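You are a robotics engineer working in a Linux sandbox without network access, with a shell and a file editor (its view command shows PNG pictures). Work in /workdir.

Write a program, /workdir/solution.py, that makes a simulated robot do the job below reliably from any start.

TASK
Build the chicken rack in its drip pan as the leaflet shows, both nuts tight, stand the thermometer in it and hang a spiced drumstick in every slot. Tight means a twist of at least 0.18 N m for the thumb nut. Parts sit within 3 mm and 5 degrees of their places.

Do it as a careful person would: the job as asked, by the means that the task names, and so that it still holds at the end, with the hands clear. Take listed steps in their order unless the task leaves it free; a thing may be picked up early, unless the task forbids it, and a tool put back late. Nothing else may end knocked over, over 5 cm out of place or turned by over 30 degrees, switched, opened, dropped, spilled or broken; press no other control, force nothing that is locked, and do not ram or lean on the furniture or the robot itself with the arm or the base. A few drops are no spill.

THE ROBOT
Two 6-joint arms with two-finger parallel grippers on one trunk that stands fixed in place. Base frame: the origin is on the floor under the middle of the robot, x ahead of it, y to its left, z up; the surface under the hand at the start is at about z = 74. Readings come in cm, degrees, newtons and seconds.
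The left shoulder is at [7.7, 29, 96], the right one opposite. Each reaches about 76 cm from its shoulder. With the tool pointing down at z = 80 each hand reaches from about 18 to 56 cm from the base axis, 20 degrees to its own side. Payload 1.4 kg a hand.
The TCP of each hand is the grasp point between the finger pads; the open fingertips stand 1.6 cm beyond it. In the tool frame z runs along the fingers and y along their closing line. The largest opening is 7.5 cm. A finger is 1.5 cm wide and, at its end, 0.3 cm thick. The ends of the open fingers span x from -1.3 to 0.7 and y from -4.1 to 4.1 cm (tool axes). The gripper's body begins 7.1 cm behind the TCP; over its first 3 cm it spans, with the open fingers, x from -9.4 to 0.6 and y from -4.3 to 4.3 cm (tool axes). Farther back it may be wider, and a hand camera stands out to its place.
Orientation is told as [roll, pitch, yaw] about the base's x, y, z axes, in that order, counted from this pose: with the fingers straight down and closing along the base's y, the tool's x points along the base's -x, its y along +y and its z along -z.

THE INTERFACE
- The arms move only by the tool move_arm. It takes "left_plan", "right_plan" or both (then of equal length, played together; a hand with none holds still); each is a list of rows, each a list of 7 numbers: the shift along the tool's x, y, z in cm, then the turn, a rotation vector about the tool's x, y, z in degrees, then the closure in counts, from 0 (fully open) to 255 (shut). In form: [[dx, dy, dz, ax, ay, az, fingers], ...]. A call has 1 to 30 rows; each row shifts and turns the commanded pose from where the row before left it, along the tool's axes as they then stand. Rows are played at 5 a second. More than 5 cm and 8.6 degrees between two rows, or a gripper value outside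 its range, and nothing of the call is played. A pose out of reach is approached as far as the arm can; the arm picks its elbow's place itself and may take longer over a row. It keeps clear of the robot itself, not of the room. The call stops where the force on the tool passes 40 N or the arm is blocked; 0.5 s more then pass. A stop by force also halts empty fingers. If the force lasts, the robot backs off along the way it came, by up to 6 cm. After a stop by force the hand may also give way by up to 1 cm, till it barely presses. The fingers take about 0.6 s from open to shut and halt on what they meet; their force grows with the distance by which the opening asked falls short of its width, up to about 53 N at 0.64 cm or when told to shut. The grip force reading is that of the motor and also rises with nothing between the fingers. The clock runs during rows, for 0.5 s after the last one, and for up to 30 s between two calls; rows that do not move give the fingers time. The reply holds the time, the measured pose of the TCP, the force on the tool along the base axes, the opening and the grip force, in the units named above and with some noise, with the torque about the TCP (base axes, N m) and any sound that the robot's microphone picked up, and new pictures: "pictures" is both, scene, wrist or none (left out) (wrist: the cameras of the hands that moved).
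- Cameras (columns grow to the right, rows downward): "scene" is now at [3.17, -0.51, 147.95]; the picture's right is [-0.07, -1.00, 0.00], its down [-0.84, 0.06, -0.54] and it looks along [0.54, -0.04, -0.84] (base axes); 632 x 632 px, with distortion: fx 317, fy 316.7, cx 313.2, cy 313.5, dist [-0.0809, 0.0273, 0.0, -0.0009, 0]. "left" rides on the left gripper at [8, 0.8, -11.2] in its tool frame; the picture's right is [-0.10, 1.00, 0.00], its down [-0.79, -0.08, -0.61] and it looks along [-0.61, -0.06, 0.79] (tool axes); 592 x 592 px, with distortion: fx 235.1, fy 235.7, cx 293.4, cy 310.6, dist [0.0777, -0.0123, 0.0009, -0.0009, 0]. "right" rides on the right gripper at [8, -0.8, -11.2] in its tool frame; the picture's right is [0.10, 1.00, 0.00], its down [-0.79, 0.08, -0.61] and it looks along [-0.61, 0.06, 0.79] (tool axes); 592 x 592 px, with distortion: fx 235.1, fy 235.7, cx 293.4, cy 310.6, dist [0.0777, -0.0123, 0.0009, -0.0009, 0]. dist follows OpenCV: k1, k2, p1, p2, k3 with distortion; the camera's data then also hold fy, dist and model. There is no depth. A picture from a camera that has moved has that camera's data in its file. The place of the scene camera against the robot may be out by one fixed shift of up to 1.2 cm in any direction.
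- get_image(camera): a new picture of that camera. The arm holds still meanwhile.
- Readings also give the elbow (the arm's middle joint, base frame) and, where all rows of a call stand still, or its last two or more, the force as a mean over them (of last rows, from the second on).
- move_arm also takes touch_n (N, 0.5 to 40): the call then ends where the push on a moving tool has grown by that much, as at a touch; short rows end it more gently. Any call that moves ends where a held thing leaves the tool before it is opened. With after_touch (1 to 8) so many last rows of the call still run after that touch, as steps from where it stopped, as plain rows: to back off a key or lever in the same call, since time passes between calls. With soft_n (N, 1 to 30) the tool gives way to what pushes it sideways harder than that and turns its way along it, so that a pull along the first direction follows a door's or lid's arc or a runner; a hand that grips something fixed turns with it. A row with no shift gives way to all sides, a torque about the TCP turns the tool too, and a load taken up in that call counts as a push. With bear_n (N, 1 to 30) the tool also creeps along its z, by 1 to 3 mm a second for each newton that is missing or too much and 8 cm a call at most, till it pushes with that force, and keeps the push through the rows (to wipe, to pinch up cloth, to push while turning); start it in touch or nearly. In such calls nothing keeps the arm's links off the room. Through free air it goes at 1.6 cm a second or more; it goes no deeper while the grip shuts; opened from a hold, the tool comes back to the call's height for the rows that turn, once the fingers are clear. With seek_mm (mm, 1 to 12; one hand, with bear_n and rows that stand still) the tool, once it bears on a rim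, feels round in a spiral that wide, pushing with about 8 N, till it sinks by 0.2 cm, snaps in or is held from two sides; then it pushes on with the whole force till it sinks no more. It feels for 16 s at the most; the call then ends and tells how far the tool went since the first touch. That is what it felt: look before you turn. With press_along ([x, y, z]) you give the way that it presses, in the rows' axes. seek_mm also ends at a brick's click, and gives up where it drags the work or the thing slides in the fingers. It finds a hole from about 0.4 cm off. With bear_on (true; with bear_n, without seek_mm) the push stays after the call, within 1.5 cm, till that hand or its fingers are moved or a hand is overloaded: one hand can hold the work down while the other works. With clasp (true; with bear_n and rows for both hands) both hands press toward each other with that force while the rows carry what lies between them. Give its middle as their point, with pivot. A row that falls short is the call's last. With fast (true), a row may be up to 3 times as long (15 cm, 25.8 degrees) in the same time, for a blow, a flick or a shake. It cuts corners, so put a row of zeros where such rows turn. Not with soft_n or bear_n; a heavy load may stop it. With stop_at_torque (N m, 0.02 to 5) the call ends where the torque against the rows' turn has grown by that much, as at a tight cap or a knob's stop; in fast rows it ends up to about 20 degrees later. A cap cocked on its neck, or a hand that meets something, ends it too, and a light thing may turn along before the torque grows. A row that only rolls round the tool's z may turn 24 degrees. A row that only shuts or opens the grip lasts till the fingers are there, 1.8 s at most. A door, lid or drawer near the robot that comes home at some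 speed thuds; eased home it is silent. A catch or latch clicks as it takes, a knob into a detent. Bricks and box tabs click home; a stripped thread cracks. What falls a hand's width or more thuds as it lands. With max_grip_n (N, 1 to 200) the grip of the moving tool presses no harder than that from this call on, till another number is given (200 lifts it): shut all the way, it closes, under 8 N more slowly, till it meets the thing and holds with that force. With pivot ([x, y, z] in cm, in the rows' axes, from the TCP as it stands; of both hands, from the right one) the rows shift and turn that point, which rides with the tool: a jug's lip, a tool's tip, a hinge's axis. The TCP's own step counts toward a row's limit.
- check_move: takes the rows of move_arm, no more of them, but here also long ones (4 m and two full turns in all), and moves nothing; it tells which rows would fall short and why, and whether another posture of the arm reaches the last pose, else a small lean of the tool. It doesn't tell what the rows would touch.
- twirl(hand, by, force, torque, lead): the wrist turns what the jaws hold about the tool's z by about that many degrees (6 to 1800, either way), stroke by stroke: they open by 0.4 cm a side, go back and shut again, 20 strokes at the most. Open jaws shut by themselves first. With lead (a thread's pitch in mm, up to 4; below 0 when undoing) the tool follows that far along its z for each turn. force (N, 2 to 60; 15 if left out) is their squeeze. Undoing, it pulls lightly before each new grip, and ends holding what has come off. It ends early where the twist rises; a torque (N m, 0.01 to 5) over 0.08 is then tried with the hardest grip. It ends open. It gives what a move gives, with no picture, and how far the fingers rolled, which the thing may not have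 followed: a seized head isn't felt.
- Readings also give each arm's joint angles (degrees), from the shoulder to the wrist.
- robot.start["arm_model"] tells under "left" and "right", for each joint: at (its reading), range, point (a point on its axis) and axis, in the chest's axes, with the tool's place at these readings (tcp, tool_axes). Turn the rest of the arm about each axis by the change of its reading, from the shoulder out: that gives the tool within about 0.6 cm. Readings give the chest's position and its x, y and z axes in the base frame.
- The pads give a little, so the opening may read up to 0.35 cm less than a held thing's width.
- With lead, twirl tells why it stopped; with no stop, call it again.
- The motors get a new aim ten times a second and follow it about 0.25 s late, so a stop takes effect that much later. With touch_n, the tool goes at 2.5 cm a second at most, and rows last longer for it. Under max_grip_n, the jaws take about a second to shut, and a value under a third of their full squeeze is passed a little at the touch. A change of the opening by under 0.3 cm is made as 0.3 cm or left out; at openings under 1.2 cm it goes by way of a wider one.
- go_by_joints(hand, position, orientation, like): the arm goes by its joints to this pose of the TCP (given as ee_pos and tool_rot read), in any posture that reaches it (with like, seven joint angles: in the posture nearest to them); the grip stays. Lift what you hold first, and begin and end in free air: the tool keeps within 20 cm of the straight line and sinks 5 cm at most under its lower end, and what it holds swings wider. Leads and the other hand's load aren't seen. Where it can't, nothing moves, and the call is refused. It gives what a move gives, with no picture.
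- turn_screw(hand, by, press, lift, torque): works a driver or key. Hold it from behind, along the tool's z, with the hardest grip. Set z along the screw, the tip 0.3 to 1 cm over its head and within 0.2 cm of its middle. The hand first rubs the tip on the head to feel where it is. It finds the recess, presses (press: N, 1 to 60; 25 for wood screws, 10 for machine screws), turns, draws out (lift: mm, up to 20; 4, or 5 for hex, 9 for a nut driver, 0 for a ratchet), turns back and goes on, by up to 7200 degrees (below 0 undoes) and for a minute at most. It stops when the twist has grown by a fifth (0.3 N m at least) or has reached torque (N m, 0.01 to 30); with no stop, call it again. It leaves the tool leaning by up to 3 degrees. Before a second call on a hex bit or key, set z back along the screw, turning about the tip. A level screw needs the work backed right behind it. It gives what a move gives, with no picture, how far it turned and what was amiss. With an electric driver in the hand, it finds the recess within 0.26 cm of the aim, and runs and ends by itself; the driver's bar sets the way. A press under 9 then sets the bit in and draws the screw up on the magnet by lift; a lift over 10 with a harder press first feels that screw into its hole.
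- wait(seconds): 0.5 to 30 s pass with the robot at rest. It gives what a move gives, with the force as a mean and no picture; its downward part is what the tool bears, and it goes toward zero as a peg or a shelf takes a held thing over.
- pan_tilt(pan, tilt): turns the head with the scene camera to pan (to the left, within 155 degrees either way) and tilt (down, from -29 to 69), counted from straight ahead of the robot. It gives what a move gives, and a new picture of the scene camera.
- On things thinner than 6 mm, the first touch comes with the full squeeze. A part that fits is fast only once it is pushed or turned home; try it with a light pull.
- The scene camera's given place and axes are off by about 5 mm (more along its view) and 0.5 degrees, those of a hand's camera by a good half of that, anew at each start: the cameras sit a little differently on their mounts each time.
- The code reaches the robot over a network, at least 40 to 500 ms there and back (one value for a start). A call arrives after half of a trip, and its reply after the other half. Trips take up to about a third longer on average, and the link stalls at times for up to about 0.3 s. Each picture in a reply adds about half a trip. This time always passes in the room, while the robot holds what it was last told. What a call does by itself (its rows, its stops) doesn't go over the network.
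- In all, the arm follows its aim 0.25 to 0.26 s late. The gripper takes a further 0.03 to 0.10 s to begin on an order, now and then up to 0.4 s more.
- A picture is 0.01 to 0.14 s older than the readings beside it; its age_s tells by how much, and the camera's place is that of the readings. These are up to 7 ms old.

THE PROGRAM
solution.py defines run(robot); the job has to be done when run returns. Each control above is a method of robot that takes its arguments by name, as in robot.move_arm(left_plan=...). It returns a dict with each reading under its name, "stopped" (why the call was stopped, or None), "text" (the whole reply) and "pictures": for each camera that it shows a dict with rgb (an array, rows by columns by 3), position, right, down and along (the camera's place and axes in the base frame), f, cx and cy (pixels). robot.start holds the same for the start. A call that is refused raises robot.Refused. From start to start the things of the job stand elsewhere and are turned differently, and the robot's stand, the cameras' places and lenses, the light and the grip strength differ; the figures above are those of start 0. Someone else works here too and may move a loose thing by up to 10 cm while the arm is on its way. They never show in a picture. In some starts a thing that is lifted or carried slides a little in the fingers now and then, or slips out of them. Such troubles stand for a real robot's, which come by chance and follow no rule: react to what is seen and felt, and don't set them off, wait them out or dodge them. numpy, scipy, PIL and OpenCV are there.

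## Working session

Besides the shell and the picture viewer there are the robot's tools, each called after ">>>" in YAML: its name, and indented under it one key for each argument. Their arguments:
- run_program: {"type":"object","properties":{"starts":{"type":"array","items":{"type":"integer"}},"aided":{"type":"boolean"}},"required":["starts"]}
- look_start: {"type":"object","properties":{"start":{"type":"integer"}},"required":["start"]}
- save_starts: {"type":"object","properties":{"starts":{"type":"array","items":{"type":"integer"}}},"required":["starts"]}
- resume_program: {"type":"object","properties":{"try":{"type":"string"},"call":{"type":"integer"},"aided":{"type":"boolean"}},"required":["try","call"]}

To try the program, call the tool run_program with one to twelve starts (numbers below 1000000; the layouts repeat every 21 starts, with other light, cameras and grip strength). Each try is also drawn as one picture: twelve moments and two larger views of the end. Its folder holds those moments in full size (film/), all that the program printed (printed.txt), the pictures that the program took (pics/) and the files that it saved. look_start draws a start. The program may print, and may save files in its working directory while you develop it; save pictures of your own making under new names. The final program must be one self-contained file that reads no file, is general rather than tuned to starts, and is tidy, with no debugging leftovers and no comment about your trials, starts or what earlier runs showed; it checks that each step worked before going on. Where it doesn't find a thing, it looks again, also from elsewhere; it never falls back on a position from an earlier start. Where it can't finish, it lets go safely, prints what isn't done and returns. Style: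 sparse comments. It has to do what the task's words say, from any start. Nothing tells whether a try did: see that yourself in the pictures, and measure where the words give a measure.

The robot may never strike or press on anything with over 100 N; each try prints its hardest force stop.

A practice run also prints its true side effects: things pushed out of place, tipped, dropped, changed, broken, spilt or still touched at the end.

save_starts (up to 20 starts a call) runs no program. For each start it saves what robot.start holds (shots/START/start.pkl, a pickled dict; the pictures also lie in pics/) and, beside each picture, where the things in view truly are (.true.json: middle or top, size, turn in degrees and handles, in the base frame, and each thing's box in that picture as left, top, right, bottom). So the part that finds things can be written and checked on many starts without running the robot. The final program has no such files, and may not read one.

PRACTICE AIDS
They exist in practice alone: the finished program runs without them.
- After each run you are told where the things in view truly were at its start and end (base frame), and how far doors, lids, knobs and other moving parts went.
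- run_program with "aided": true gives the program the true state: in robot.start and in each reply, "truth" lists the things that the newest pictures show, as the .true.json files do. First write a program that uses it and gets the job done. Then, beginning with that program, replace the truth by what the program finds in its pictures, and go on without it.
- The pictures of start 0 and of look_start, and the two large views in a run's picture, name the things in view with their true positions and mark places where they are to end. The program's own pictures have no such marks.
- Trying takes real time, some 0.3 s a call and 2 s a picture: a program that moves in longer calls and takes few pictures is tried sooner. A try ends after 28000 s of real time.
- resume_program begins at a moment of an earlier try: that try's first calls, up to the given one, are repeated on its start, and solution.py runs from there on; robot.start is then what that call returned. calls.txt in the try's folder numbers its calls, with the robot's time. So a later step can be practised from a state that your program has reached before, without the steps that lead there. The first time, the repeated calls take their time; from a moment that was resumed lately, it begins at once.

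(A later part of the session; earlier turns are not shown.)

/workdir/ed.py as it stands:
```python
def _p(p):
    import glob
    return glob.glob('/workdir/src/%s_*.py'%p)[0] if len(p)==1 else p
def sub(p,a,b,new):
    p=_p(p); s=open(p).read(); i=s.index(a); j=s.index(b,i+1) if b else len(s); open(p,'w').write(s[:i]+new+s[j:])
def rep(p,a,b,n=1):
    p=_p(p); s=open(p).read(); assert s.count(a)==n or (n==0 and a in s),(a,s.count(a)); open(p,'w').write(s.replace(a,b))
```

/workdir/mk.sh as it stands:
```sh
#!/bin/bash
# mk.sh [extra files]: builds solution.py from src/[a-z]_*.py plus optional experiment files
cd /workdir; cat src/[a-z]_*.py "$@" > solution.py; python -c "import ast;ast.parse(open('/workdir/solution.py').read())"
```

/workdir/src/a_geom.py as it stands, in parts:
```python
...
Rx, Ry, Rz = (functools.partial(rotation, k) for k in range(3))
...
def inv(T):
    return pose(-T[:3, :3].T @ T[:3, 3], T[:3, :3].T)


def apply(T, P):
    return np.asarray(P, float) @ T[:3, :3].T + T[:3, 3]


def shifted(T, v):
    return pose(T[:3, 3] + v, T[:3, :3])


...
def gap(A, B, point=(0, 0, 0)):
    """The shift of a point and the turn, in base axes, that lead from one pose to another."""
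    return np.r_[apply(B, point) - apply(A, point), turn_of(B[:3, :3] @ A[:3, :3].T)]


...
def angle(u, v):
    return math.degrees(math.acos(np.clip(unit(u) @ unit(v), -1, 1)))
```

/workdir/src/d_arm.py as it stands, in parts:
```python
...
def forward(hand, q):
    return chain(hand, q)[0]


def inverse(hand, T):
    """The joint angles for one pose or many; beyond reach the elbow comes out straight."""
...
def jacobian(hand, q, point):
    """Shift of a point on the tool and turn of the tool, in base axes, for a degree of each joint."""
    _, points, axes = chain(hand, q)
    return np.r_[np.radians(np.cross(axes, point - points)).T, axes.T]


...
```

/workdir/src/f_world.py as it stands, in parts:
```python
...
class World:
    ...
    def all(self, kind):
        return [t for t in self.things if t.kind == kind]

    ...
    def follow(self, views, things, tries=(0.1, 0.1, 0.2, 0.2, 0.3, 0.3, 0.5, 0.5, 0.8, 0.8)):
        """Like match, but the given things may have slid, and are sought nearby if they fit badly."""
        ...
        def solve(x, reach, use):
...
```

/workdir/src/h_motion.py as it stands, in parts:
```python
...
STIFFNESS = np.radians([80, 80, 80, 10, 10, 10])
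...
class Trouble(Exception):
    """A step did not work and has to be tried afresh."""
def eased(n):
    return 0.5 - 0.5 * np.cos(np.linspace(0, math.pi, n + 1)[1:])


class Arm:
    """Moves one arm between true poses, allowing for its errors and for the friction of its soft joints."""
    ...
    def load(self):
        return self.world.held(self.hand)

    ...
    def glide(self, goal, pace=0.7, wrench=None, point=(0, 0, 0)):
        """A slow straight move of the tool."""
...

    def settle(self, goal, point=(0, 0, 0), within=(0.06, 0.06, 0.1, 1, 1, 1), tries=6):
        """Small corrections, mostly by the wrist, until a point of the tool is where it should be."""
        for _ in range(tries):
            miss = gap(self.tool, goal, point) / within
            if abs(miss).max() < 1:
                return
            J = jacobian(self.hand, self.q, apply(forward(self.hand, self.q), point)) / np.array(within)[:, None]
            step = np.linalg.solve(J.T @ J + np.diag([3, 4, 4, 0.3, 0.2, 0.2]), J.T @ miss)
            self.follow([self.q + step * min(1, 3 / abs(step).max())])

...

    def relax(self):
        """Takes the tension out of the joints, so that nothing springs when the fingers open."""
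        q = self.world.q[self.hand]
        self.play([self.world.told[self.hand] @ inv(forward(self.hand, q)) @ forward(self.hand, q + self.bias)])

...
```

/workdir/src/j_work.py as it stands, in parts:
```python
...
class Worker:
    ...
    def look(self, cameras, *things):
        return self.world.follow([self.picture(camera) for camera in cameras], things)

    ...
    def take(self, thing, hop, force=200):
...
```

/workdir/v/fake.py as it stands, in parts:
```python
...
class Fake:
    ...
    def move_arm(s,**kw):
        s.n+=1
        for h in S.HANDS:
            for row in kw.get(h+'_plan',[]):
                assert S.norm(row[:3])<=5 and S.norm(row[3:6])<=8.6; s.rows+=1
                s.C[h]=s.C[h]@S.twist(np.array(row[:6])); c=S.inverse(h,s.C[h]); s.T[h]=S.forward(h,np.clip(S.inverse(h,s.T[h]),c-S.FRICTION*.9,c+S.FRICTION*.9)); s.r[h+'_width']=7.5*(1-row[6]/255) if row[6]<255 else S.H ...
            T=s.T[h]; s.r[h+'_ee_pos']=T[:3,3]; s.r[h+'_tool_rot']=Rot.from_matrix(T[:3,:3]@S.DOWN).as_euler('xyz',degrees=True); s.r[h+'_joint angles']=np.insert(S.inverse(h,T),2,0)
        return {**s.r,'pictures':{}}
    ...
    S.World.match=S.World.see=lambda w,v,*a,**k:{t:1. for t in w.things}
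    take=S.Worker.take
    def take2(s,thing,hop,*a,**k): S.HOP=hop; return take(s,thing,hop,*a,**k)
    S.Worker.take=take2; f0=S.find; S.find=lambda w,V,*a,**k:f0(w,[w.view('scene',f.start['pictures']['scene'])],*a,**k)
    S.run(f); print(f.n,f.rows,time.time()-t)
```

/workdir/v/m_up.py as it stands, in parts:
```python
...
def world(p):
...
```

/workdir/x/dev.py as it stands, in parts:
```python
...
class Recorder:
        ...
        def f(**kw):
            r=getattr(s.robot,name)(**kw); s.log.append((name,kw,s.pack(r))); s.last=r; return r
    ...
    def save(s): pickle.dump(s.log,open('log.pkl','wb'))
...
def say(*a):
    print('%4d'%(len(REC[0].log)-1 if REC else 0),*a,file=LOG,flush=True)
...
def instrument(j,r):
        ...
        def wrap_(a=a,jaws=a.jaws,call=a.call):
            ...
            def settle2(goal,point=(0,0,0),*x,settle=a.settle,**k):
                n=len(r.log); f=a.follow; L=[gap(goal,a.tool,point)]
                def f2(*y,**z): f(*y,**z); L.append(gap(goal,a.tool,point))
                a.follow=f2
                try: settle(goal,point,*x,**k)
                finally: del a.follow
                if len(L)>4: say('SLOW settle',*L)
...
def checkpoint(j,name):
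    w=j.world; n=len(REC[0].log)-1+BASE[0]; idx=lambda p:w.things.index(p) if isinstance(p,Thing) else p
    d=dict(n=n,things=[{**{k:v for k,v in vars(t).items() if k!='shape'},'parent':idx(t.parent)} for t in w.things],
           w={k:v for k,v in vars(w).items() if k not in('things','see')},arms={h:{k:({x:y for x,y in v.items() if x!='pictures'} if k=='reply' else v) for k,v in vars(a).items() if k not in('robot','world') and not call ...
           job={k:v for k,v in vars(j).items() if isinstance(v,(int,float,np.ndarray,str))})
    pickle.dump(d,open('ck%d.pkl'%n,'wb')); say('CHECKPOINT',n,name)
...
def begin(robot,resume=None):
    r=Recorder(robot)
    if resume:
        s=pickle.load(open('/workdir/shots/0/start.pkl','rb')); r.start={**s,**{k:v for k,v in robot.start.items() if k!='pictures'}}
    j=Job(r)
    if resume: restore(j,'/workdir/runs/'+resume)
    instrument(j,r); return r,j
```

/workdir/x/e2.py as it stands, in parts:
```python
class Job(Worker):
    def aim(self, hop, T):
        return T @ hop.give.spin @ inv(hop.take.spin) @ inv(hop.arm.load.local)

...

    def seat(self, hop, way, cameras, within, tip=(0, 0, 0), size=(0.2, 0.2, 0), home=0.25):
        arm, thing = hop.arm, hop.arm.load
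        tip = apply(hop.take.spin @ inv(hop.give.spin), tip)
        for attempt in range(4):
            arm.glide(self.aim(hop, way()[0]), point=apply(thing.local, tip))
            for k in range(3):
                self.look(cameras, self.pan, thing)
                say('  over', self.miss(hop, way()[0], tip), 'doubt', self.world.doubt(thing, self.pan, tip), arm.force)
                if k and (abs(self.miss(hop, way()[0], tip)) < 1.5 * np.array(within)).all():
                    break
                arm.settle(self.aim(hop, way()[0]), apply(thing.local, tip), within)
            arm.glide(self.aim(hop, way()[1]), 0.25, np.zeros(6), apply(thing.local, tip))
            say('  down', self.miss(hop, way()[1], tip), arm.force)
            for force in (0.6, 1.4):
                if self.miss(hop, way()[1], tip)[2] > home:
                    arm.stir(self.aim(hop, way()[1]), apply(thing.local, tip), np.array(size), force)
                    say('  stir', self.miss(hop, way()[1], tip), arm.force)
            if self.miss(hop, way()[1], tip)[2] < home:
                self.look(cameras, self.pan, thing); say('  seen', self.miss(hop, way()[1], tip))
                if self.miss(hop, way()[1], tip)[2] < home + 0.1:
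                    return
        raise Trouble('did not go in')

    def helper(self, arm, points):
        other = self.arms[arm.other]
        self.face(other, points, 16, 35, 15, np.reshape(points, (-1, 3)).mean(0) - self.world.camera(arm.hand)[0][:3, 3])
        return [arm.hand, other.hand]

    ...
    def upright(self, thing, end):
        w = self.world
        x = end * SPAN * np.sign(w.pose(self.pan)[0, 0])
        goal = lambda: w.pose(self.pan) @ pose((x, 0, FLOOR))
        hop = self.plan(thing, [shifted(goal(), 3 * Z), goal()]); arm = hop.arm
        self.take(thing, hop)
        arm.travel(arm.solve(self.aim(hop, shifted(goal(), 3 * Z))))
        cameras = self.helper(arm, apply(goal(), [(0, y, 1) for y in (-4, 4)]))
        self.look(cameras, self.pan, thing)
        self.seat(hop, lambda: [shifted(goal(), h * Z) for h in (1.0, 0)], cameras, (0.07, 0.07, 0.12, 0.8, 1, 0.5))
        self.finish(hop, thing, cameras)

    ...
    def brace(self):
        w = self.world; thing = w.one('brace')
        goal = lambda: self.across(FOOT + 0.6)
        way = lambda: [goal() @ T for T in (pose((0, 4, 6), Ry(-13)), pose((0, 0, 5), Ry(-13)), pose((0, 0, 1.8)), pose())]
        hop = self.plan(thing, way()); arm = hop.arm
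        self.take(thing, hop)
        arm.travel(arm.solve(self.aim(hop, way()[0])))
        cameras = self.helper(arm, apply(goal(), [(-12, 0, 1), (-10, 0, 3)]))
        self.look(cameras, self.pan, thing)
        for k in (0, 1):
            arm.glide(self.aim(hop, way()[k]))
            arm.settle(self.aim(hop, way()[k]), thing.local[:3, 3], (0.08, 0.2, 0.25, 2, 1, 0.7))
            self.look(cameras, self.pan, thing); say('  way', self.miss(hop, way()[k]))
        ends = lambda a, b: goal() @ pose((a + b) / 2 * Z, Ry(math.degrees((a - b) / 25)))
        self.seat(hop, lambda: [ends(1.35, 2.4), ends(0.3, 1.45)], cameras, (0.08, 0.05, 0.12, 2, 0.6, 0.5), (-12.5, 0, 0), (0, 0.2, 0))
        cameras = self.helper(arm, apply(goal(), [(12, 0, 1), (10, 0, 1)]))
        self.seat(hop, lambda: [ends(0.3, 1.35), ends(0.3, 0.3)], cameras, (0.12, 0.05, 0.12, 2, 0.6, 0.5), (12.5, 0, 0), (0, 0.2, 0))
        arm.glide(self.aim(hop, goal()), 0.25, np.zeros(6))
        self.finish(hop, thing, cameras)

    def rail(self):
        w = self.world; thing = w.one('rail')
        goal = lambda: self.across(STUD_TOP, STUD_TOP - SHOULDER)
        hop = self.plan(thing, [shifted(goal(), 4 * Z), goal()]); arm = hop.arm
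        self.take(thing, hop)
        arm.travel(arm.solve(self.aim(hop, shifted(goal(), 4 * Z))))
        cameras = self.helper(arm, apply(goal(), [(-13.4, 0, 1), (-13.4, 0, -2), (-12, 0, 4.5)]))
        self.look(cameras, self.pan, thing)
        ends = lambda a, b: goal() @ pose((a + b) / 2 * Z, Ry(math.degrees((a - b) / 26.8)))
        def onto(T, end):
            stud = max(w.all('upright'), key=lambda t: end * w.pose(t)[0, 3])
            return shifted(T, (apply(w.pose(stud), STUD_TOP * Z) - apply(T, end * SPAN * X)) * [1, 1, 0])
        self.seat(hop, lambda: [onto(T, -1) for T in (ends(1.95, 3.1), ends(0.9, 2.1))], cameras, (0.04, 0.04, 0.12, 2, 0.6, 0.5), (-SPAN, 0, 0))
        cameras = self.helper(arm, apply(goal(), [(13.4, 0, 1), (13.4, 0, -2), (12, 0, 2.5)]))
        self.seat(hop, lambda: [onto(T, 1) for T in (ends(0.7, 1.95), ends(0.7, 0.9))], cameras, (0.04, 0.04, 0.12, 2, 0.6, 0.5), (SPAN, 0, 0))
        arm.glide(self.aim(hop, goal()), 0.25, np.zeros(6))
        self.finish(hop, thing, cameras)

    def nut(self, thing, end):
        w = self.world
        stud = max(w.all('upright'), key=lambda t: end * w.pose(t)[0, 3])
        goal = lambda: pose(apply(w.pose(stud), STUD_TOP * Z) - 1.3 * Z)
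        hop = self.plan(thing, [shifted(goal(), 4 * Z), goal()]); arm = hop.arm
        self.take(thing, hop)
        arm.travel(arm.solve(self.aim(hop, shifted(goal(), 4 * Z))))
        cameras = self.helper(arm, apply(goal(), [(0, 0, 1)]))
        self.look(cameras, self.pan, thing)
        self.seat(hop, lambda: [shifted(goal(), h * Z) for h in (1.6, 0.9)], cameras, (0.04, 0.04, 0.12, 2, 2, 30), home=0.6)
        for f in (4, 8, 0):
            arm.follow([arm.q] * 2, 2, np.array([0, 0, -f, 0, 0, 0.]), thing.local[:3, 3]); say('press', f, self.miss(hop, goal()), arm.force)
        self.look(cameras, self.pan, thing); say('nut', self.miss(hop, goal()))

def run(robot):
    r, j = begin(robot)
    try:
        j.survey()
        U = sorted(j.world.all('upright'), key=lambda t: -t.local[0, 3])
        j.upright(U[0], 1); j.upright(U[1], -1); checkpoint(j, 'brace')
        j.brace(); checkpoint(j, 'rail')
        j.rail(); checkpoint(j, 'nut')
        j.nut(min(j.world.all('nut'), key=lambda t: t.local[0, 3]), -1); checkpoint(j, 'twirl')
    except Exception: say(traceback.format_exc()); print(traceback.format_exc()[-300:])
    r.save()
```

```bash
cd /workdir && python - <<'EOF'
from ed import *
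rep('v/fake.py',"c=S.inverse(h,s.C[h]); s.T[h]=S.forward(h,np.clip(S.inverse(h,s.T[h]),c-S.FRICTION*.9,c+S.FRICTION*.9));","s.T[h]=s.C[h];")
rep('v/fake.py',"    take=S.Worker.take\n","""    take=S.Worker.take; fo=S.Arm.follow; S.Arm.spring=lambda *a:np.zeros(6)
    def fo2(a,*x,**k): a.friction[:]=0; fo(a,*x,**k)
    S.Arm.follow=fo2
""")
EOF
v/py v/fake.py 3;  grep -v " see " /tmp/dbg.txt | grep -v "down\|over\|find\|seated\|SLOW" | tail -n 8
```

```text
=time.time(); hop=plan(thing,*a,**k); T=w.pose(thing)@hop.take.spin@hop.grip.pose; U=hop.way[-1]@hop.give.spin@hop.grip.pose
                        ~~~~^^^^^^^^^^^^^^
  File "/workdir/solution.py", line 1625, in plan
    raise Trouble('no grip on the %s' % thing.kind)
s.Trouble: no grip on the nut

98 907 19.22853183746338
    hop = self.plan(thing, [shifted(goal(), 4 * Z), goal()]); arm = hop.arm
  File "/workdir/solution.py", line 1711, in plan2
    t0=time.time(); hop=plan(thing,*a,**k); T=w.pose(thing)@hop.take.spin@hop.grip.pose; U=hop.way[-1]@hop.give.spin@hop.grip.pose
                        ~~~~^^^^^^^^^^^^^^
  File "/workdir/solution.py", line 1625, in plan
    raise Trouble('no grip on the %s' % thing.kind)
s.Trouble: no grip on the nut
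```

>>> run_program:
  starts: [3]
  aided: true

```text
start 3: the program ran to its end; ended at 414 s after 225 calls; force stops 0; side effects: cr brace is still touched; picture: runs/013_start3/film.png
truly, at the start (base frame, cm): drip pan middle [44.9, -10.4, 75.0], turned 87.0 degrees; rack upright middle [33.7, -47.5, 82.2], turned -79.0 degrees; rack upright middle [40.3, -46.7, 82.2], turned -92.0 degrees; cross brace middle [49.4, 39.4, 74.6], turned -87.0 degrees; slotted rail middle [43.9, 29.3, 75.0], turned -93.0 degrees; oven thermometer middle [27.2, -47.7, 75.8], turned 6.0 degrees; spiced drumstick middle [32.9, 14.6, 76.5], turned 176.0 degrees; spiced drumstick middle [39.9, 14.1, 76.5], turned 176.0 degrees; spiced drumstick middle [46.9, 13.7, 76.5], turned 176.0 degrees; spiced drumstick middle [53.9, 13.2, 76.5], turned 176.0 degrees; spiced drumstick middle [60.9, 12.8, 76.5], turned 176.0 degrees; spiced drumstick middle [31.8, -28.9, 76.5], turned -5.0 degrees; spiced drumstick middle [38.7, -29.5, 76.5], turned -5.0 degrees; spiced drumstick middle [45.7, -30.2, 76.5], turned -5.0 degrees; spiced drumstick middle [52.7, -30.8, 76.5], turned -5.0 degrees; spiced drumstick middle [59.6, -31.4, 76.5], turned -5.0 degrees
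truly, at the end (base frame, cm): drip pan middle [44.9, -10.4, 75.0], turned 87.0 degrees; rack upright middle [31.4, -9.7, 82.6], turned -93.0 degrees; rack upright middle [58.3, -11.3, 82.6], turned -93.0 degrees; cross brace middle [44.8, -10.6, 77.0], turned -94.0 degrees; slotted rail middle [43.9, 29.3, 75.0], turned -93.0 degrees; oven thermometer middle [27.2, -47.7, 75.8], turned 6.0 degrees; spiced drumstick middle [32.9, 14.6, 76.5], turned 176.0 degrees; spiced drumstick middle [60.9, 12.8, 76.5], turned 176.0 degrees; spiced drumstick middle [31.8, -28.9, 76.5], turned -5.0 degrees; spiced drumstick middle [38.7, -29.5, 76.5], turned -5.0 degrees; spiced drumstick middle [45.7, -30.2, 76.5], turned -5.0 degrees; spiced drumstick middle [52.7, -30.8, 76.5], turned -5.0 degrees; spiced drumstick middle [59.6, -31.4, 76.5], turned -5.0 degrees; thumb nut middle [41.9, -56.1, 74.9], turned 34.0 degrees; white chopping board middle [45.7, -30.0, 74.4], turned -95.0 degrees; white chopping board middle [46.9, 13.5, 74.4], turned -94.0 degrees
0.12, 0.05, 0.12, 2, 0.6, 0.5), (12.5, 0, 0), (0, 0.2, 0))
    ~~~~~~~~~^^^^^^^^^^^^^^^^^^^^^^^^^^^^^^^^^^^^^^^^^^^^^^^^^^^^^^^^^^^^^^^^^^^^^^^^^^^^^^^^^^^^^^^^^^^^^^^^^^^^^^^^^^^^^^^^^^^^^
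  File "solution.py", line 1787, in seat
    raise Trouble('did not go in')
<run_path>.Trouble: did not go in
```

```bash
cd /workdir && sed -n '/PLAN/,/CHECK/p' runs/013_start3/dbg.txt | grep "down\|stir\|seated\|seen"; sed -n '/CHECK/,$p' runs/013_start3/dbg.txt | head -52 | cut -c1-330
```

```text
  49   down [ 0.09  0.02  0.04 -0.02 -0.17  0.13] [ 1.7 -0.3  2.2]
  51   seen [-0.03 -0.   -0.01 -0.02  0.11 -0.09]
  58 seated upright [13.38 -0.03  0.34 -0.02  0.15 -0.63]
  89   down [-0.04  0.01  0.07 -0.16  0.14  0.02] [ 0.9 -0.5 -1.8]
  91   seen [-0.08  0.03  0.06 -0.14  0.24 -0.09]
  98 seated upright [13.37 -0.01  0.37  0.01  0.02 -0.57]
  98 seated upright [-13.45   0.03   0.34   0.     0.31  -0.02]
 147   down [-0.05  0.01  0.81 -0.03  0.85 -0.21] [ 1.1 -2.7  0.7]
 148   stir [ 0.06  0.04 -0.17 -0.07  0.08  0.06] [ 1.8 -2.  -2.2]
 150   seen [-0.17 -0.04 -0.22  0.01  0.31 -0.28]
 174   down [ 0.23 -0.22  0.75 -0.2  -0.98  0.09] [-3.   3.1  0.6]
 175   stir [ 0.1  -0.34  0.66 -0.18 -0.99 -0.06] [-2.9  2.9  0.6]
 176   stir [ 0.3  -0.29  0.94 -0.37 -0.95 -0.05] [-1.2 -0.2 -1.4]
 196   down [ 0.31 -0.19  0.74 -0.5  -1.09  0.18] [-3.7  3.9  0.3]
 197   stir [ 0.26 -0.34  0.73 -0.34 -1.    0.01] [-3.9  3.9  0.1]
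 198   stir [ 0.22 -0.31  0.57 -0.45 -1.09  0.02] [-0.6  1.5  1.8]
 210   down [ 0.35 -0.28  0.71 -0.39 -1.29 -0.07] [-2.4  3.  -0.1]
 211   stir [ 0.29 -0.44  0.74 -0.43 -1.34 -0.22] [-1.7  2.2  0.5]
 212   stir [ 0.27 -0.47  0.75 -0.2  -0.9  -0.19] [-0.2  0.4  0. ]
 223   down [ 0.36 -0.18  0.65 -0.44 -0.82  0.19] [-3.3  2.9  0.1]
 224   stir [ 0.29 -0.32  0.67 -0.34 -0.82  0.04] [-2.4  2.6  0.3]
 225   stir [ 0.3  -0.16  0.66 -0.29 -0.78  0.13] [ 0.2 -0.2 -0.8]
  98 CHECKPOINT 98 brace
  98 PLAN brace 0s left w 1.2 at [57. 40. 76.] q [-12.  49.  98.  -5.  84.  -8.] to [ 52. -11.  77.] q [ 46.  76.  37.  36. 115.  35.] cost 1.6 1.5
 105 see l inn 0.14 ra9 d3 | br 1.00 moved 0.02/0.0 [-0.11  0.08  0.03]
 108 see l inn 0.04 ra9 d | br 1.00 moved 0.01/0.0 [-0.11  0.08  0.03]
 112 see l inn 0.06 ra9 d | br 1.00 moved 0.00/0.0 [-0.11  0.08  0.03]
 113 jaws (0, 200) 1.1 55.8
 119 see lr inn 0.11 0.03 up9 up8 ra7 d8793969999 | pa 0.93 moved 0.01/0.1 | br 0.93 moved 0.07/0.5 [ 0.04  0.03 -0.03]
 124 SLOW settle [ 0.31 -0.05  0.08 -0.05 -0.53  0.48] [ 0.04 -0.3   0.1  -0.05 -0.25 -0.44] [ 0.09 -0.2   0.08 -0.01 -0.22 -0.27] [ 0.1  -0.15  0.03  0.05 -0.29  0.03] [ 0.07 -0.05 -0.02  0.18 -0.22  0.16]
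 126 see lr inn 0.13 0.04 up9 up8 ra7 d8893969999 | pa 0.93 moved 0.01/0.0 | br 0.93 moved 0.01/0.3 [ 0.   -0.01  0.01]
 126   way [ 0.09 -0.03 -0.14  0.47 -0.16  0.36]
 130 see lr inn 0.10 0.04 up9 up8 ra8 d8989484999 | pa 0.94 moved 0.01/0.0 | br 0.80 moved 0.00/0.1 [0.06 0.04 0.03]
 130   way [-0.02  0.02 -0.01  0.31 -0.08 -0.08]
 133 see lr inn 0.11 0.02 up8 up8 ra9 d9699685999 | pa 0.92 moved 0.02/0.0 | br 0.80 moved 0.02/0.1 [0.04 0.01 0.02]
 133   over [-0.04 -0.23  0.02 -0.15 -0.32  0.1 ] doubt [0.04 0.04 0.05] [-2.   3.1 -0.8]
 138 SLOW settle [-0.04 -0.23  0.02 -0.15 -0.32  0.1 ] [-0.05  0.1  -0.    0.48  0.33  0.2 ] [-0.04  0.13  0.02  0.59  0.11 -0.22] [ 0.04 -0.05 -0.15  0.19 -0.09 -0.01] [ 0.04 -0.03 -0.14  0.22 -0.09  0.01] [-0.03 -0.02 -0.    0.27  0.13  0.15]
 140 see lr inn 0.30 0.04 up8 up8 ra9 d9789685999 | pa 0.94 moved 0.01/0.0 | br 0.82 moved 0.03/0.1 [-0.04  0.02 -0.04]
 140   over [-0.03 -0.1   0.25  0.08  0.05  0.04] doubt [0.04 0.04 0.05] [-0.1  1.8 -2.6]
 144 see lr inn 0.07 0.03 up9 up8 ra9 d9799684999 | pa 0.93 moved 0.01/0.0 | br 0.92 moved 0.14/0.4 [-0.1   0.   -0.04]
 144   over [-0.09  0.1   0.03  0.85  0.42 -0.01] doubt [0.19 0.05 0.06] [ 0.1 -0.4 -0.5]
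 147   down [-0.05  0.01  0.81 -0.03  0.85 -0.21] [ 1.1 -2.7  0.7]
 148   stir [ 0.06  0.04 -0.17 -0.07  0.08  0.06] [ 1.8 -2.  -2.2]
 150 see lr inn 0.31 0.05 up9 up8 ra9 d9779688999 | pa 0.90 moved 0.02/0.0 | br 0.90 moved 0.04/0.1 [-0.09  0.01 -0.16]
 150   seen [-0.17 -0.04 -0.22  0.01  0.31 -0.28]
 156 see lr inn 0.13 0.26 up8 nu4 th8 d797899 | pa 0.94 moved 0.01/0.0 | br 0.82 moved 0.21/0.8 [ 0.01  0.04 -0.1 ]
 156   over [ 0.1   0.05 -0.01 -0.15 -0.79  0.09] doubt [0.2  0.03 0.06] [-2.1  1.7 -1.7]
 162 SLOW settle [ 0.1   0.05 -0.01 -0.15 -0.79  0.09] [ 0.13 -0.04  0.4  -0.59 -0.54  0.29] [ 0.13 -0.    0.23 -0.81 -0.07  0.08] [-0.11 -0.18 -0.01 -0.55  0.07 -0.2 ] [-0.02 -0.01 -0.14 -0.44  0.13 -0.04] [ 0.1  -0.12  0.57 -0.32 -0.25  0.03] [ 0.04  0.07 -0.26  0.07  0.18  0.16]
 164 see lr inn 0.07 0.10 up9 nu5 th9 d798999 | pa 0.92 moved 0.01/0.0 | br 0.91 moved 0.02/0.1 [ 0.12 -0.03 -0.1 ]
 164   over [ 0.02  0.09 -0.32  0.1   0.19  0.18] doubt [0.19 0.03 0.05] [-3.3  2.6  0.9]
 169 SLOW settle [ 0.02  0.09 -0.32  0.1   0.19  0.18] [-0.02 -0.05 -0.16  0.05  0.06  0.06] [ 0.12 -0.17  0.21  0.11 -0.22 -0.29] [-0.06 -0.16  0.32  0.36 -0.07  0.03] [-0.04  0.09 -0.13  0.66  0.17  0.21] [-0.04  0.02 -0.07  0.58  0.14  0.14]
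 171 see lr inn 0.12 0.11 up9 nu4 th9 d798899 | pa 0.96 moved 0.00/0.0 | br 0.88 moved 0.06/0.0 [ 0.08  0.06 -0.05]
 171   over [-0.02  0.08 -0.19  0.68  0.25  0.17] doubt [0.18 0.02 0.05] [-1.   0.3 -1.6]
 174   down [ 0.23 -0.22  0.75 -0.2  -0.98  0.09] [-3.   3.1  0.6]
 175   stir [ 0.1  -0.34  0.66 -0.18 -0.99 -0.06] [-2.9  2.9  0.6]
 176   stir [ 0.3  -0.29  0.94 -0.37 -0.95 -0.05] [-1.2 -0.2 -1.4]
 179 see lr inn 0.12 0.15 up8 nu5 th8 d697899 | pa 0.94 moved 0.01/0.0 | br 0.96 moved 0.05/0.1 [ 0.12 -0.   -0.09]
 179   over [ 0.11 -0.28 -0.33  0.07 -0.19 -0.33] doubt [0.17 0.02 0.04] [ 2.8 -2.8 -1.3]
 185 SLOW settle [ 0.11 -0.28 -0.33  0.07 -0.19 -0.33] [ 0.09 -0.19 -0.08  0.49 -0.52 -0.05] [ 0.21 -0.12  0.06  0.39 -0.52  0.09] [ 0.14 -0.05  0.04  0.4  -0.35  0.28] [ 0.15 -0.07  0.07  0.38 -0.35  0.22] [ 0.12 -0.1   0.08  0.45 -0.33  0.09] [ 0.13 -0.07  0.13  0.42 -0.39  0.04]
 187 see lr inn 0.11 0.10 up9 nu3 th9 d798899 | pa 0.94 moved 0.01/0.0 | br 0.90 moved 0.03/0.0 [ 0.17  0.   -0.  ]
 187   over [ 0.07 -0.13  0.07  0.44 -0.31 -0.11] doubt [0.16 0.02 0.04] [ 2.4 -3.4 -2. ]
 193 SLOW settle [ 0.07 -0.13  0.07  0.44 -0.31 -0.11] [ 0.09 -0.14  0.1   0.27 -0.27 -0.06] [ 0.1  -0.16  0.07 -0.07 -0.05 -0.03] [ 0.03 -0.22  0.11  0.02 -0.07 -0.12] [ 0.11 -0.09  0.1   0.17 -0.18  0.06] [ 0.08 -0.13  0.11  0.21 -0.2   0.01] [ 0.09 -0.06  0.04  0.27 -0.15  0.04]
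 195 see lr inn 0.02 0.08 up9 nu3 th9 d798899 | pa 0.95 moved 0.00/0.0 | br 0.88 moved 0.04/0.0 [ 0.23 -0.04 -0.02]
 195   over [ 0.12 -0.04  0.02  0.27 -0.1   0.04] doubt [0.16 0.02 0.04] [-1.6 -0.2 -1.1]
 196   down [ 0.31 -0.19  0.74 -0.5  -1.09  0.18] [-3.7  3.9  0.3]
 197   stir [ 0.26 -0.34  0.73 -0.34 -1.    0.01] [-3.9  3.9  0.1]
 198   stir [ 0.22 -0.31  0.57 -0.45 -1.09  0.02] [-0.6  1.5  1.8]
 201 see lr inn 0.09 0.09 up8 nu4 th9 d698999 | pa 0.94 moved 0.01/0.0 | br 0.93 moved 0.04/0.1 [ 0.21 -0.02 -0.04]
 201   over [ 0.1  -0.13 -0.3  -0.06 -0.1   0.01] doubt [0.15 0.02 0.04] [ 3.3 -4.  -1.3]
 207 SLOW settle [ 0.1  -0.13 -0.3  -0.06 -0.1   0.01] [ 0.14 -0.17  0.07  0.26 -0.65 -0.05] [ 0.2  -0.11  0.24  0.18 -0.53  0.07] [ 0.19 -0.11  0.22  0.09 -0.47  0.18] [ 0.16 -0.09  0.16  0.14 -0.41  0.16] [ 0.15 -0.03  0.05  0.18 -0.29  0.17] [ 0.09 -0.11  0.09  0.16 -0.31  0.08]
 209 see lr inn 0.10 0.06 up9 nu3 th9 d798899 | pa 0.95 moved 0.01/0.0 | br 0.84 moved 0.01/0.0 [ 0.22  0.05 -0.04]
 209   over [ 0.12 -0.02  0.02  0.19 -0.23  0.16] doubt [0.15 0.02 0.04] [ 2.  -1.4 -0.2]
 210   down [ 0.35 -0.28  0.71 -0.39 -1.29 -0.07] [-2.4  3.  -0.1]
 211   stir [ 0.29 -0.44  0.74 -0.43 -1.34 -0.22] [-1.7  2.2  0.5]
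```

```bash
cd /workdir && python - <<'EOF'
from ed import *
sub('h','    def settle(','    def relax(','''    def rates(self, point):
        return jacobian(self.hand, self.q, apply(forward(self.hand, self.q), point))

    def settle(self, goal, point, within, along=Z, tries=6):
        """Small corrections, mostly by the wrist, until a point of the tool lies on the given line through its goal."""
        scale = np.eye(6)
        scale[:2, 2] = -along[:2] / along[2]
        scale /= np.array(within)[:, None]
        first = abs(scale @ gap(self.tool, goal, point)).max()
        for _ in range(tries):
            miss, J = scale @ gap(self.tool, goal, point), scale @ self.rates(point)
            if abs(miss).max() < 1:
                break
            for reluctance in ([1e6, 1e6, 1e6], [1e6, 2, 1e6], [3, 4, 4]):
                step = np.linalg.solve(J.T @ J + np.diag(reluctance + [0.3, 0.2, 0.2]), J.T @ miss)
                if abs(miss - J @ step).max() < 0.75:
                    break
            self.follow([self.q + step * min(1, 3 / abs(step).max())])
        return first

    def dip(self, depth, point):
        """Lowers a point of the tool by the shoulder alone, so that no other joint slips."""
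        step = -depth / self.rates(point)[2, 1] * np.eye(6)[1]
        self.follow([self.q + t * step for t in eased(4)], 1, np.zeros(6))

    def stir(self, goal, point, size, force):
        """Bears down lightly on a point of the tool and leads it round a growing spiral."""
        give = 0.573 * (self.rates(point)[2] ** 2 / STIFFNESS).sum()
        t = np.linspace(0.1, 1, 27)
        u = t[:, None] * (Rz(1080 * t + self.world.rng.uniform(0, 360)) @ X)
        u = np.r_[u, [0.3 * u[-1], 0 * Z]]
        push = force * np.cross(Z, u) * np.sign(size) - min(0.8 + 0.3 / give, 6) * Z
        self.follow(self.solve(np.array([shifted(goal, v * size) for v in u])), 1, np.c_[push, 0 * push], point)

''')
sub('x/e2.py','    def seat(','    def helper(','''    def seat(self, hop, entry, cameras, within, tip=(0, 0, 0), size=(0.25, 0.25, 0), sunk=0.35):
        arm, thing = hop.arm, hop.arm.load
        tip = apply(hop.take.spin @ inv(hop.give.spin), tip)
        point = lambda: apply(thing.local, tip)
        height = lambda: self.miss(hop, entry(), tip)[2]
        for attempt in range(8):
            line = arm.rates(point())[:3, 1] / arm.rates(point())[2, 1]
            line = line if angle(line, Z) < 17 else Z
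            offset = 0.06 * math.sqrt(attempt) * (Rz(137 * attempt) @ X) * np.sign(size) + 0.45 * line
            if attempt and line is not Z:
                arm.dip(height() - 0.45, point())
            else:
                arm.glide(self.aim(hop, shifted(entry(), offset)), point=point())
            for k in range(4):
                self.look(cameras, self.pan, thing)
                say('  over', self.miss(hop, shifted(entry(), offset), tip), arm.force)
                if arm.settle(self.aim(hop, shifted(entry(), offset)), point(), within, line) < 1.6:
                    break
            for k in range(2):
                if height() > -sunk and line is not Z:
                    arm.dip(height() + 0.5, point()); say('  dip', self.miss(hop, entry(), tip), arm.force)
                elif height() > -sunk:
                    arm.glide(self.aim(hop, shifted(entry(), -0.5 * Z)), 0.25, np.zeros(6), point()); say('  down', self.miss(hop, entry(), tip), arm.force)
                if height() > -0.15 and not k and (line is Z or attempt % 2):
                    arm.stir(self.aim(hop, shifted(entry(), (height() - 0.05) * Z)), point(), size, 0.6 + 0.1 * attempt)
                    say('  stir', self.miss(hop, entry(), tip), arm.force)
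            if height() < -sunk:
                self.look(cameras, self.pan, thing); say('  seen', self.miss(hop, entry(), tip))
                if height() < 0.1 - sunk:
                    return
        raise Trouble('did not go in')

''')
rep('x/e2.py',"lambda: [shifted(goal(), h * Z) for h in (1.0, 0)], cameras, (0.07, 0.07, 0.12, 0.8, 1, 0.5))","lambda: shifted(goal(), 0.7 * Z), cameras, (0.07, 0.07, 0.25, 1, 1.5, 0.5))\n        arm.glide(self.aim(hop, goal()), 0.25, np.zeros(6))")
rep('x/e2.py',"lambda: [ends(1.35, 2.4), ends(0.3, 1.45)], cameras, (0.08, 0.05, 0.12, 2, 0.6, 0.5), (-12.5, 0, 0), (0, 0.2, 0))","lambda: ends(1, 2.1), cameras, (0.12, 0.07, 0.25, 2, 0.8, 0.7), (-12.5, 0, 0), (0, 0.25, 0))")
rep('x/e2.py',"lambda: [ends(0.3, 1.35), ends(0.3, 0.3)], cameras, (0.12, 0.05, 0.12, 2, 0.6, 0.5), (12.5, 0, 0), (0, 0.2, 0))","lambda: ends(0.1, 1), cameras, (0.2, 0.07, 0.25, 2, 0.6, 1), (12.5, 0, 0), (0, 0.25, 0))")
rep('x/e2.py',"lambda: [onto(T, -1) for T in (ends(1.95, 3.1), ends(0.9, 2.1))], cameras, (0.04, 0.04, 0.12, 2, 0.6, 0.5)","lambda: onto(ends(1.6, 2.9), -1), cameras, (0.04, 0.04, 0.25, 2, 0.8, 0.4)")
rep('x/e2.py',"lambda: [onto(T, 1) for T in (ends(0.7, 1.95), ends(0.7, 0.9))], cameras, (0.04, 0.04, 0.12, 2, 0.6, 0.5)","lambda: onto(ends(0.5, 1.6), 1), cameras, (0.04, 0.04, 0.25, 2, 0.6, 0.7)")
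rep('x/e2.py',"lambda: [shifted(goal(), h * Z) for h in (1.6, 0.9)], cameras, (0.04, 0.04, 0.12, 2, 2, 30), home=0.6)","lambda: shifted(goal(), 1.3 * Z), cameras, (0.04, 0.04, 0.25, 2, 2, 30), sunk=-0.3)")
sub('x/e2.py',"def run(",None,'''def run(robot):
    r, j = begin(robot, '013_start3/ck98.pkl')
    try:
        j.brace(); checkpoint(j, 'rail')
        j.rail(); checkpoint(j, 'nut')
        j.nut(min(j.world.all('nut'), key=lambda t: t.local[0, 3]), -1); checkpoint(j, 'twirl')
    except Exception: say(traceback.format_exc()); print(traceback.format_exc()[-100:])
    r.save()
''')
EOF
./mk.sh x/dev.py x/e2.py; python - <<'EOF'
import pickle
L=pickle.load(open('/workdir/runs/013_start3/log.pkl','rb')); seen=set()
for n,kw,r in L:
    for t in r.get('truth') or []:
        if t['name'] not in seen: seen.add(t['name']); print(t)
EOF
```

```text
{'name': 'drip pan', 'centre': [44.9, -10.4, 75.0], 'size': [16.0, 32.0, 2.0], 'yaw': 87.0, 'tilt': 0, 'foot_top_z': [74.0, 76.0]}
{'name': 'rack upright', 'centre': [33.7, -47.5, 82.2], 'size': [10.0, 2.8, 16.4], 'yaw': -79.0, 'tilt': 0, 'foot_top_z': [74.0, 90.4]}
{'name': 'cross brace', 'centre': [49.4, 39.4, 74.6], 'size': [1.2, 25.7, 1.2], 'yaw': -87.0, 'tilt': 0, 'foot_top_z': [74.0, 75.2]}
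{'name': 'slotted rail', 'centre': [43.9, 29.3, 75.0], 'size': [10.0, 30.0, 2.0], 'yaw': -93.0, 'tilt': 0, 'foot_top_z': [74.0, 76.0]}
{'name': 'oven thermometer', 'centre': [27.2, -47.7, 75.8], 'size': [3.6, 3.6, 8.3], 'yaw': 6.0, 'tilt': 90, 'foot_top_z': [74.0, 77.6]}
{'name': 'spiced drumstick', 'centre': [32.9, 14.6, 76.5], 'size': [4.0, 3.8, 11.5], 'yaw': 176.0, 'tilt': 96, 'foot_top_z': [74.0, 79.0]}
```

>>> resume_program:
  try: "013_start3"
  call: 98
  aided: true

```text
start 3: the program ran to its end; ended at 252 s after 35 calls; force stops 0; side effects: cr brace is still touched; picture: runs/014_start3/film.png
truly, at the start (base frame, cm): drip pan middle [44.9, -10.4, 75.0], turned 87.0 degrees; rack upright middle [33.7, -47.5, 82.2], turned -79.0 degrees; rack upright middle [40.3, -46.7, 82.2], turned -92.0 degrees; cross brace middle [49.4, 39.4, 74.6], turned -87.0 degrees; slotted rail middle [43.9, 29.3, 75.0], turned -93.0 degrees; oven thermometer middle [27.2, -47.7, 75.8], turned 6.0 degrees; spiced drumstick middle [32.9, 14.6, 76.5], turned 176.0 degrees; spiced drumstick middle [39.9, 14.1, 76.5], turned 176.0 degrees; spiced drumstick middle [46.9, 13.7, 76.5], turned 176.0 degrees; spiced drumstick middle [53.9, 13.2, 76.5], turned 176.0 degrees; spiced drumstick middle [60.9, 12.8, 76.5], turned 176.0 degrees; spiced drumstick middle [31.8, -28.9, 76.5], turned -5.0 degrees; spiced drumstick middle [38.7, -29.5, 76.5], turned -5.0 degrees; spiced drumstick middle [45.7, -30.2, 76.5], turned -5.0 degrees; spiced drumstick middle [52.7, -30.8, 76.5], turned -5.0 degrees; spiced drumstick middle [59.6, -31.4, 76.5], turned -5.0 degrees
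truly, at the end (base frame, cm): drip pan middle [44.9, -10.4, 75.0], turned 87.0 degrees; rack upright middle [31.4, -9.6, 82.6], turned -93.0 degrees; rack upright middle [58.3, -11.2, 82.6], turned -93.0 degrees; cross brace middle [44.9, -10.3, 78.0], turned -93.0 degrees; slotted rail middle [43.9, 29.3, 75.0], turned -93.0 degrees; spiced drumstick middle [32.9, 14.6, 76.5], turned 176.0 degrees; spiced drumstick middle [39.9, 14.1, 76.5], turned 176.0 degrees; spiced drumstick middle [46.9, 13.7, 76.5], turned 176.0 degrees; spiced drumstick middle [53.9, 13.2, 76.5], turned 176.0 degrees; spiced drumstick middle [60.9, 12.8, 76.5], turned 176.0 degrees; spiced drumstick middle [31.8, -28.9, 76.5], turned -5.0 degrees; spiced drumstick middle [38.7, -29.5, 76.5], turned -5.0 degrees; spiced drumstick middle [45.7, -30.2, 76.5], turned -5.0 degrees; spiced drumstick middle [52.7, -30.8, 76.5], turned -5.0 degrees; spiced drumstick middle [59.6, -31.4, 76.5], turned -5.0 degrees; thumb nut middle [50.7, -52.1, 74.9], turned 112.0 degrees
^^^^^^^^^^^^^^^^^^^^^^^^^^
TypeError: '<' not supported between instances of 'NoneType' and 'float'
```

```bash
cd /workdir && sed -i 's/try: settle(goal,point/try: return settle(goal,point/; s/finally: del a.follow$/finally:/; s/^                if len(L)>4: say(.SLOW settle.,\*L)/                    del a.follow; len(L)>5 and say("SLOW",*[l[:3] for l in L])/' x/dev.py && ./mk.sh x/dev.py x/e2.py && python - <<'EOF'
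from ed import *
rep('v/fake.py',"    S.run(f);","""    rs=S.restore
    def rs2(j,p):
        rs(j,p); f.C={h:j.world.told[h] for h in S.HANDS}; f.T=dict(f.C); f.mount=j.world.mount
        for h,a in j.arms.items(): a.aim=f.C[h]; f.r[h+'_width']=a.width
    S.restore=rs2
    S.run(f);""")
EOF
v/py v/fake.py 3;  grep -v " see " /tmp/dbg.txt | grep -v "over\|find\|seated\|SLOW" | head -n 22
```

```text
88 665 6.332109212875366
   0 PLAN brace 0s left w 1.2 at [57. 40. 76.] q [-12.  49.  98.  -5.  84.  -8.] to [ 52. -11.  77.] q [ 46.  76.  37.  36. 115.  35.] cost 1.6 1.5
  12 jaws (0, 200) 1.2 0.0
  22   way [-0.01  0.01 -0.01  0.02  0.02  0.  ]
  25   way [-0.01  0.01 -0.01  0.02  0.01  0.01]
  29   down [-0.01  0.01 -0.5   0.02  0.01 -0.  ] [ 0.3 -0.6  0.6]
  31   seen [-0.01  0.01 -0.5   0.02  0.01 -0.  ]
  37   down [-0.01  0.   -0.51  0.02  0.01 -0.  ] [ 0.3 -0.6  0.6]
  39   seen [-0.01  0.   -0.51  0.02  0.01 -0.  ]
  47 CHECKPOINT 145 rail
  47 PLAN rail 0s left w 0.8 at [39. 30. 76.] q [  0.  23. 141. -15.  89.  -2.] to [ 40. -10.  91.] q [ 53.  49.  53.  57. 113.  45.] cost 1.9 0.9
  58 jaws (0, 200) 0.8 0.0
  70   dip [-0.04  0.09 -0.5   1.02  0.74  0.03] [ 0.3 -0.6  0.6]
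  72   seen [-0.04  0.09 -0.5   1.02  0.74  0.03]
  80   dip [-0.02  0.06 -0.51  0.7   0.59  0.  ] [ 0.3 -0.6  0.6]
  82   seen [-0.02  0.06 -0.51  0.7   0.59  0.  ]
  90 CHECKPOINT 188 nut
  90 PLAN nut 1s right w 3.0 at [ 41. -56.  76.] q [-32.  53.  78.  49.  90. -64.] to [31. -9. 92.] q [35. 19. 98. 64. 89. 35.] cost 0.7 0.9
 101 jaws (0, 200) 3.0 0.1
 136   dip [-0.54 -0.38 -0.5   0.33 -2.32 -2.41] [0.7 0.1 0. ]
 138   seen [ -5.59 -73.23  -0.79   0.33  -2.32  -2.41]
 139 press 4 [ -5.6  -73.24   0.5    0.31  -2.3   -2.41] [0.7 0.1 0. ]
 140 press 8 [ -5.61 -73.25   0.5    0.3   -2.28  -2.41] [0.7 0.1 0. ]
```

>>> resume_program:
  try: "013_start3"
  call: 98
  aided: true

```text
start 3: the program ran to its end; ended at 449 s after 159 calls; force stops 0; side effects: none; picture: runs/015_start3/film.png
truly, at the start (base frame, cm): drip pan middle [44.9, -10.4, 75.0], turned 87.0 degrees; rack upright middle [33.7, -47.5, 82.2], turned -79.0 degrees; rack upright middle [40.3, -46.7, 82.2], turned -92.0 degrees; cross brace middle [49.4, 39.4, 74.6], turned -87.0 degrees; slotted rail middle [43.9, 29.3, 75.0], turned -93.0 degrees; oven thermometer middle [27.2, -47.7, 75.8], turned 6.0 degrees; spiced drumstick middle [32.9, 14.6, 76.5], turned 176.0 degrees; spiced drumstick middle [39.9, 14.1, 76.5], turned 176.0 degrees; spiced drumstick middle [46.9, 13.7, 76.5], turned 176.0 degrees; spiced drumstick middle [53.9, 13.2, 76.5], turned 176.0 degrees; spiced drumstick middle [60.9, 12.8, 76.5], turned 176.0 degrees; spiced drumstick middle [31.8, -28.9, 76.5], turned -5.0 degrees; spiced drumstick middle [38.7, -29.5, 76.5], turned -5.0 degrees; spiced drumstick middle [45.7, -30.2, 76.5], turned -5.0 degrees; spiced drumstick middle [52.7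, -30.8, 76.5], turned -5.0 degrees; spiced drumstick middle [59.6, -31.4, 76.5], turned -5.0 degrees
truly, at the end (base frame, cm): drip pan middle [48.2, -7.2, 75.0], turned 22.0 degrees; rack upright middle [43.2, 5.3, 82.6], turned -159.0 degrees; rack upright middle [53.2, -19.7, 82.6], turned -158.0 degrees; cross brace middle [45.2, -8.3, 75.6], turned -173.0 degrees; slotted rail middle [44.1, 30.4, 75.0], turned -96.0 degrees; oven thermometer middle [27.2, -47.7, 75.8], turned 6.0 degrees; spiced drumstick middle [48.5, 18.0, 76.6], turned 174.0 degrees; spiced drumstick middle [62.4, 16.4, 76.6], turned 173.0 degrees; spiced drumstick middle [31.2, -30.0, 76.6], turned -8.0 degrees; spiced drumstick middle [38.1, -31.0, 76.6], turned -8.0 degrees; spiced drumstick middle [45.0, -32.0, 76.6], turned -8.0 degrees; spiced drumstick middle [51.9, -33.0, 76.6], turned -8.0 degrees; spiced drumstick middle [58.9, -34.0, 76.5], turned -8.0 degrees; thumb nut middle [50.7, -52.1, 74.9], turned 112.0 degrees; thumb nut middle [41.9, -56.1, 74.9], turned 34.0 degrees; white chopping board middle [45.1, -31.8, 74.4], turned -98.0 degrees
solution.py:201: RuntimeWarning: invalid value encountered in divide
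  t = np.clip(D @ (middle - eye) / length ** 2, 0, 1)
  s = (x.conj() * x).real
in plan
    raise Trouble('no grip on the %s' % thing.kind)
<run_path>.Trouble: no grip on the rail
```

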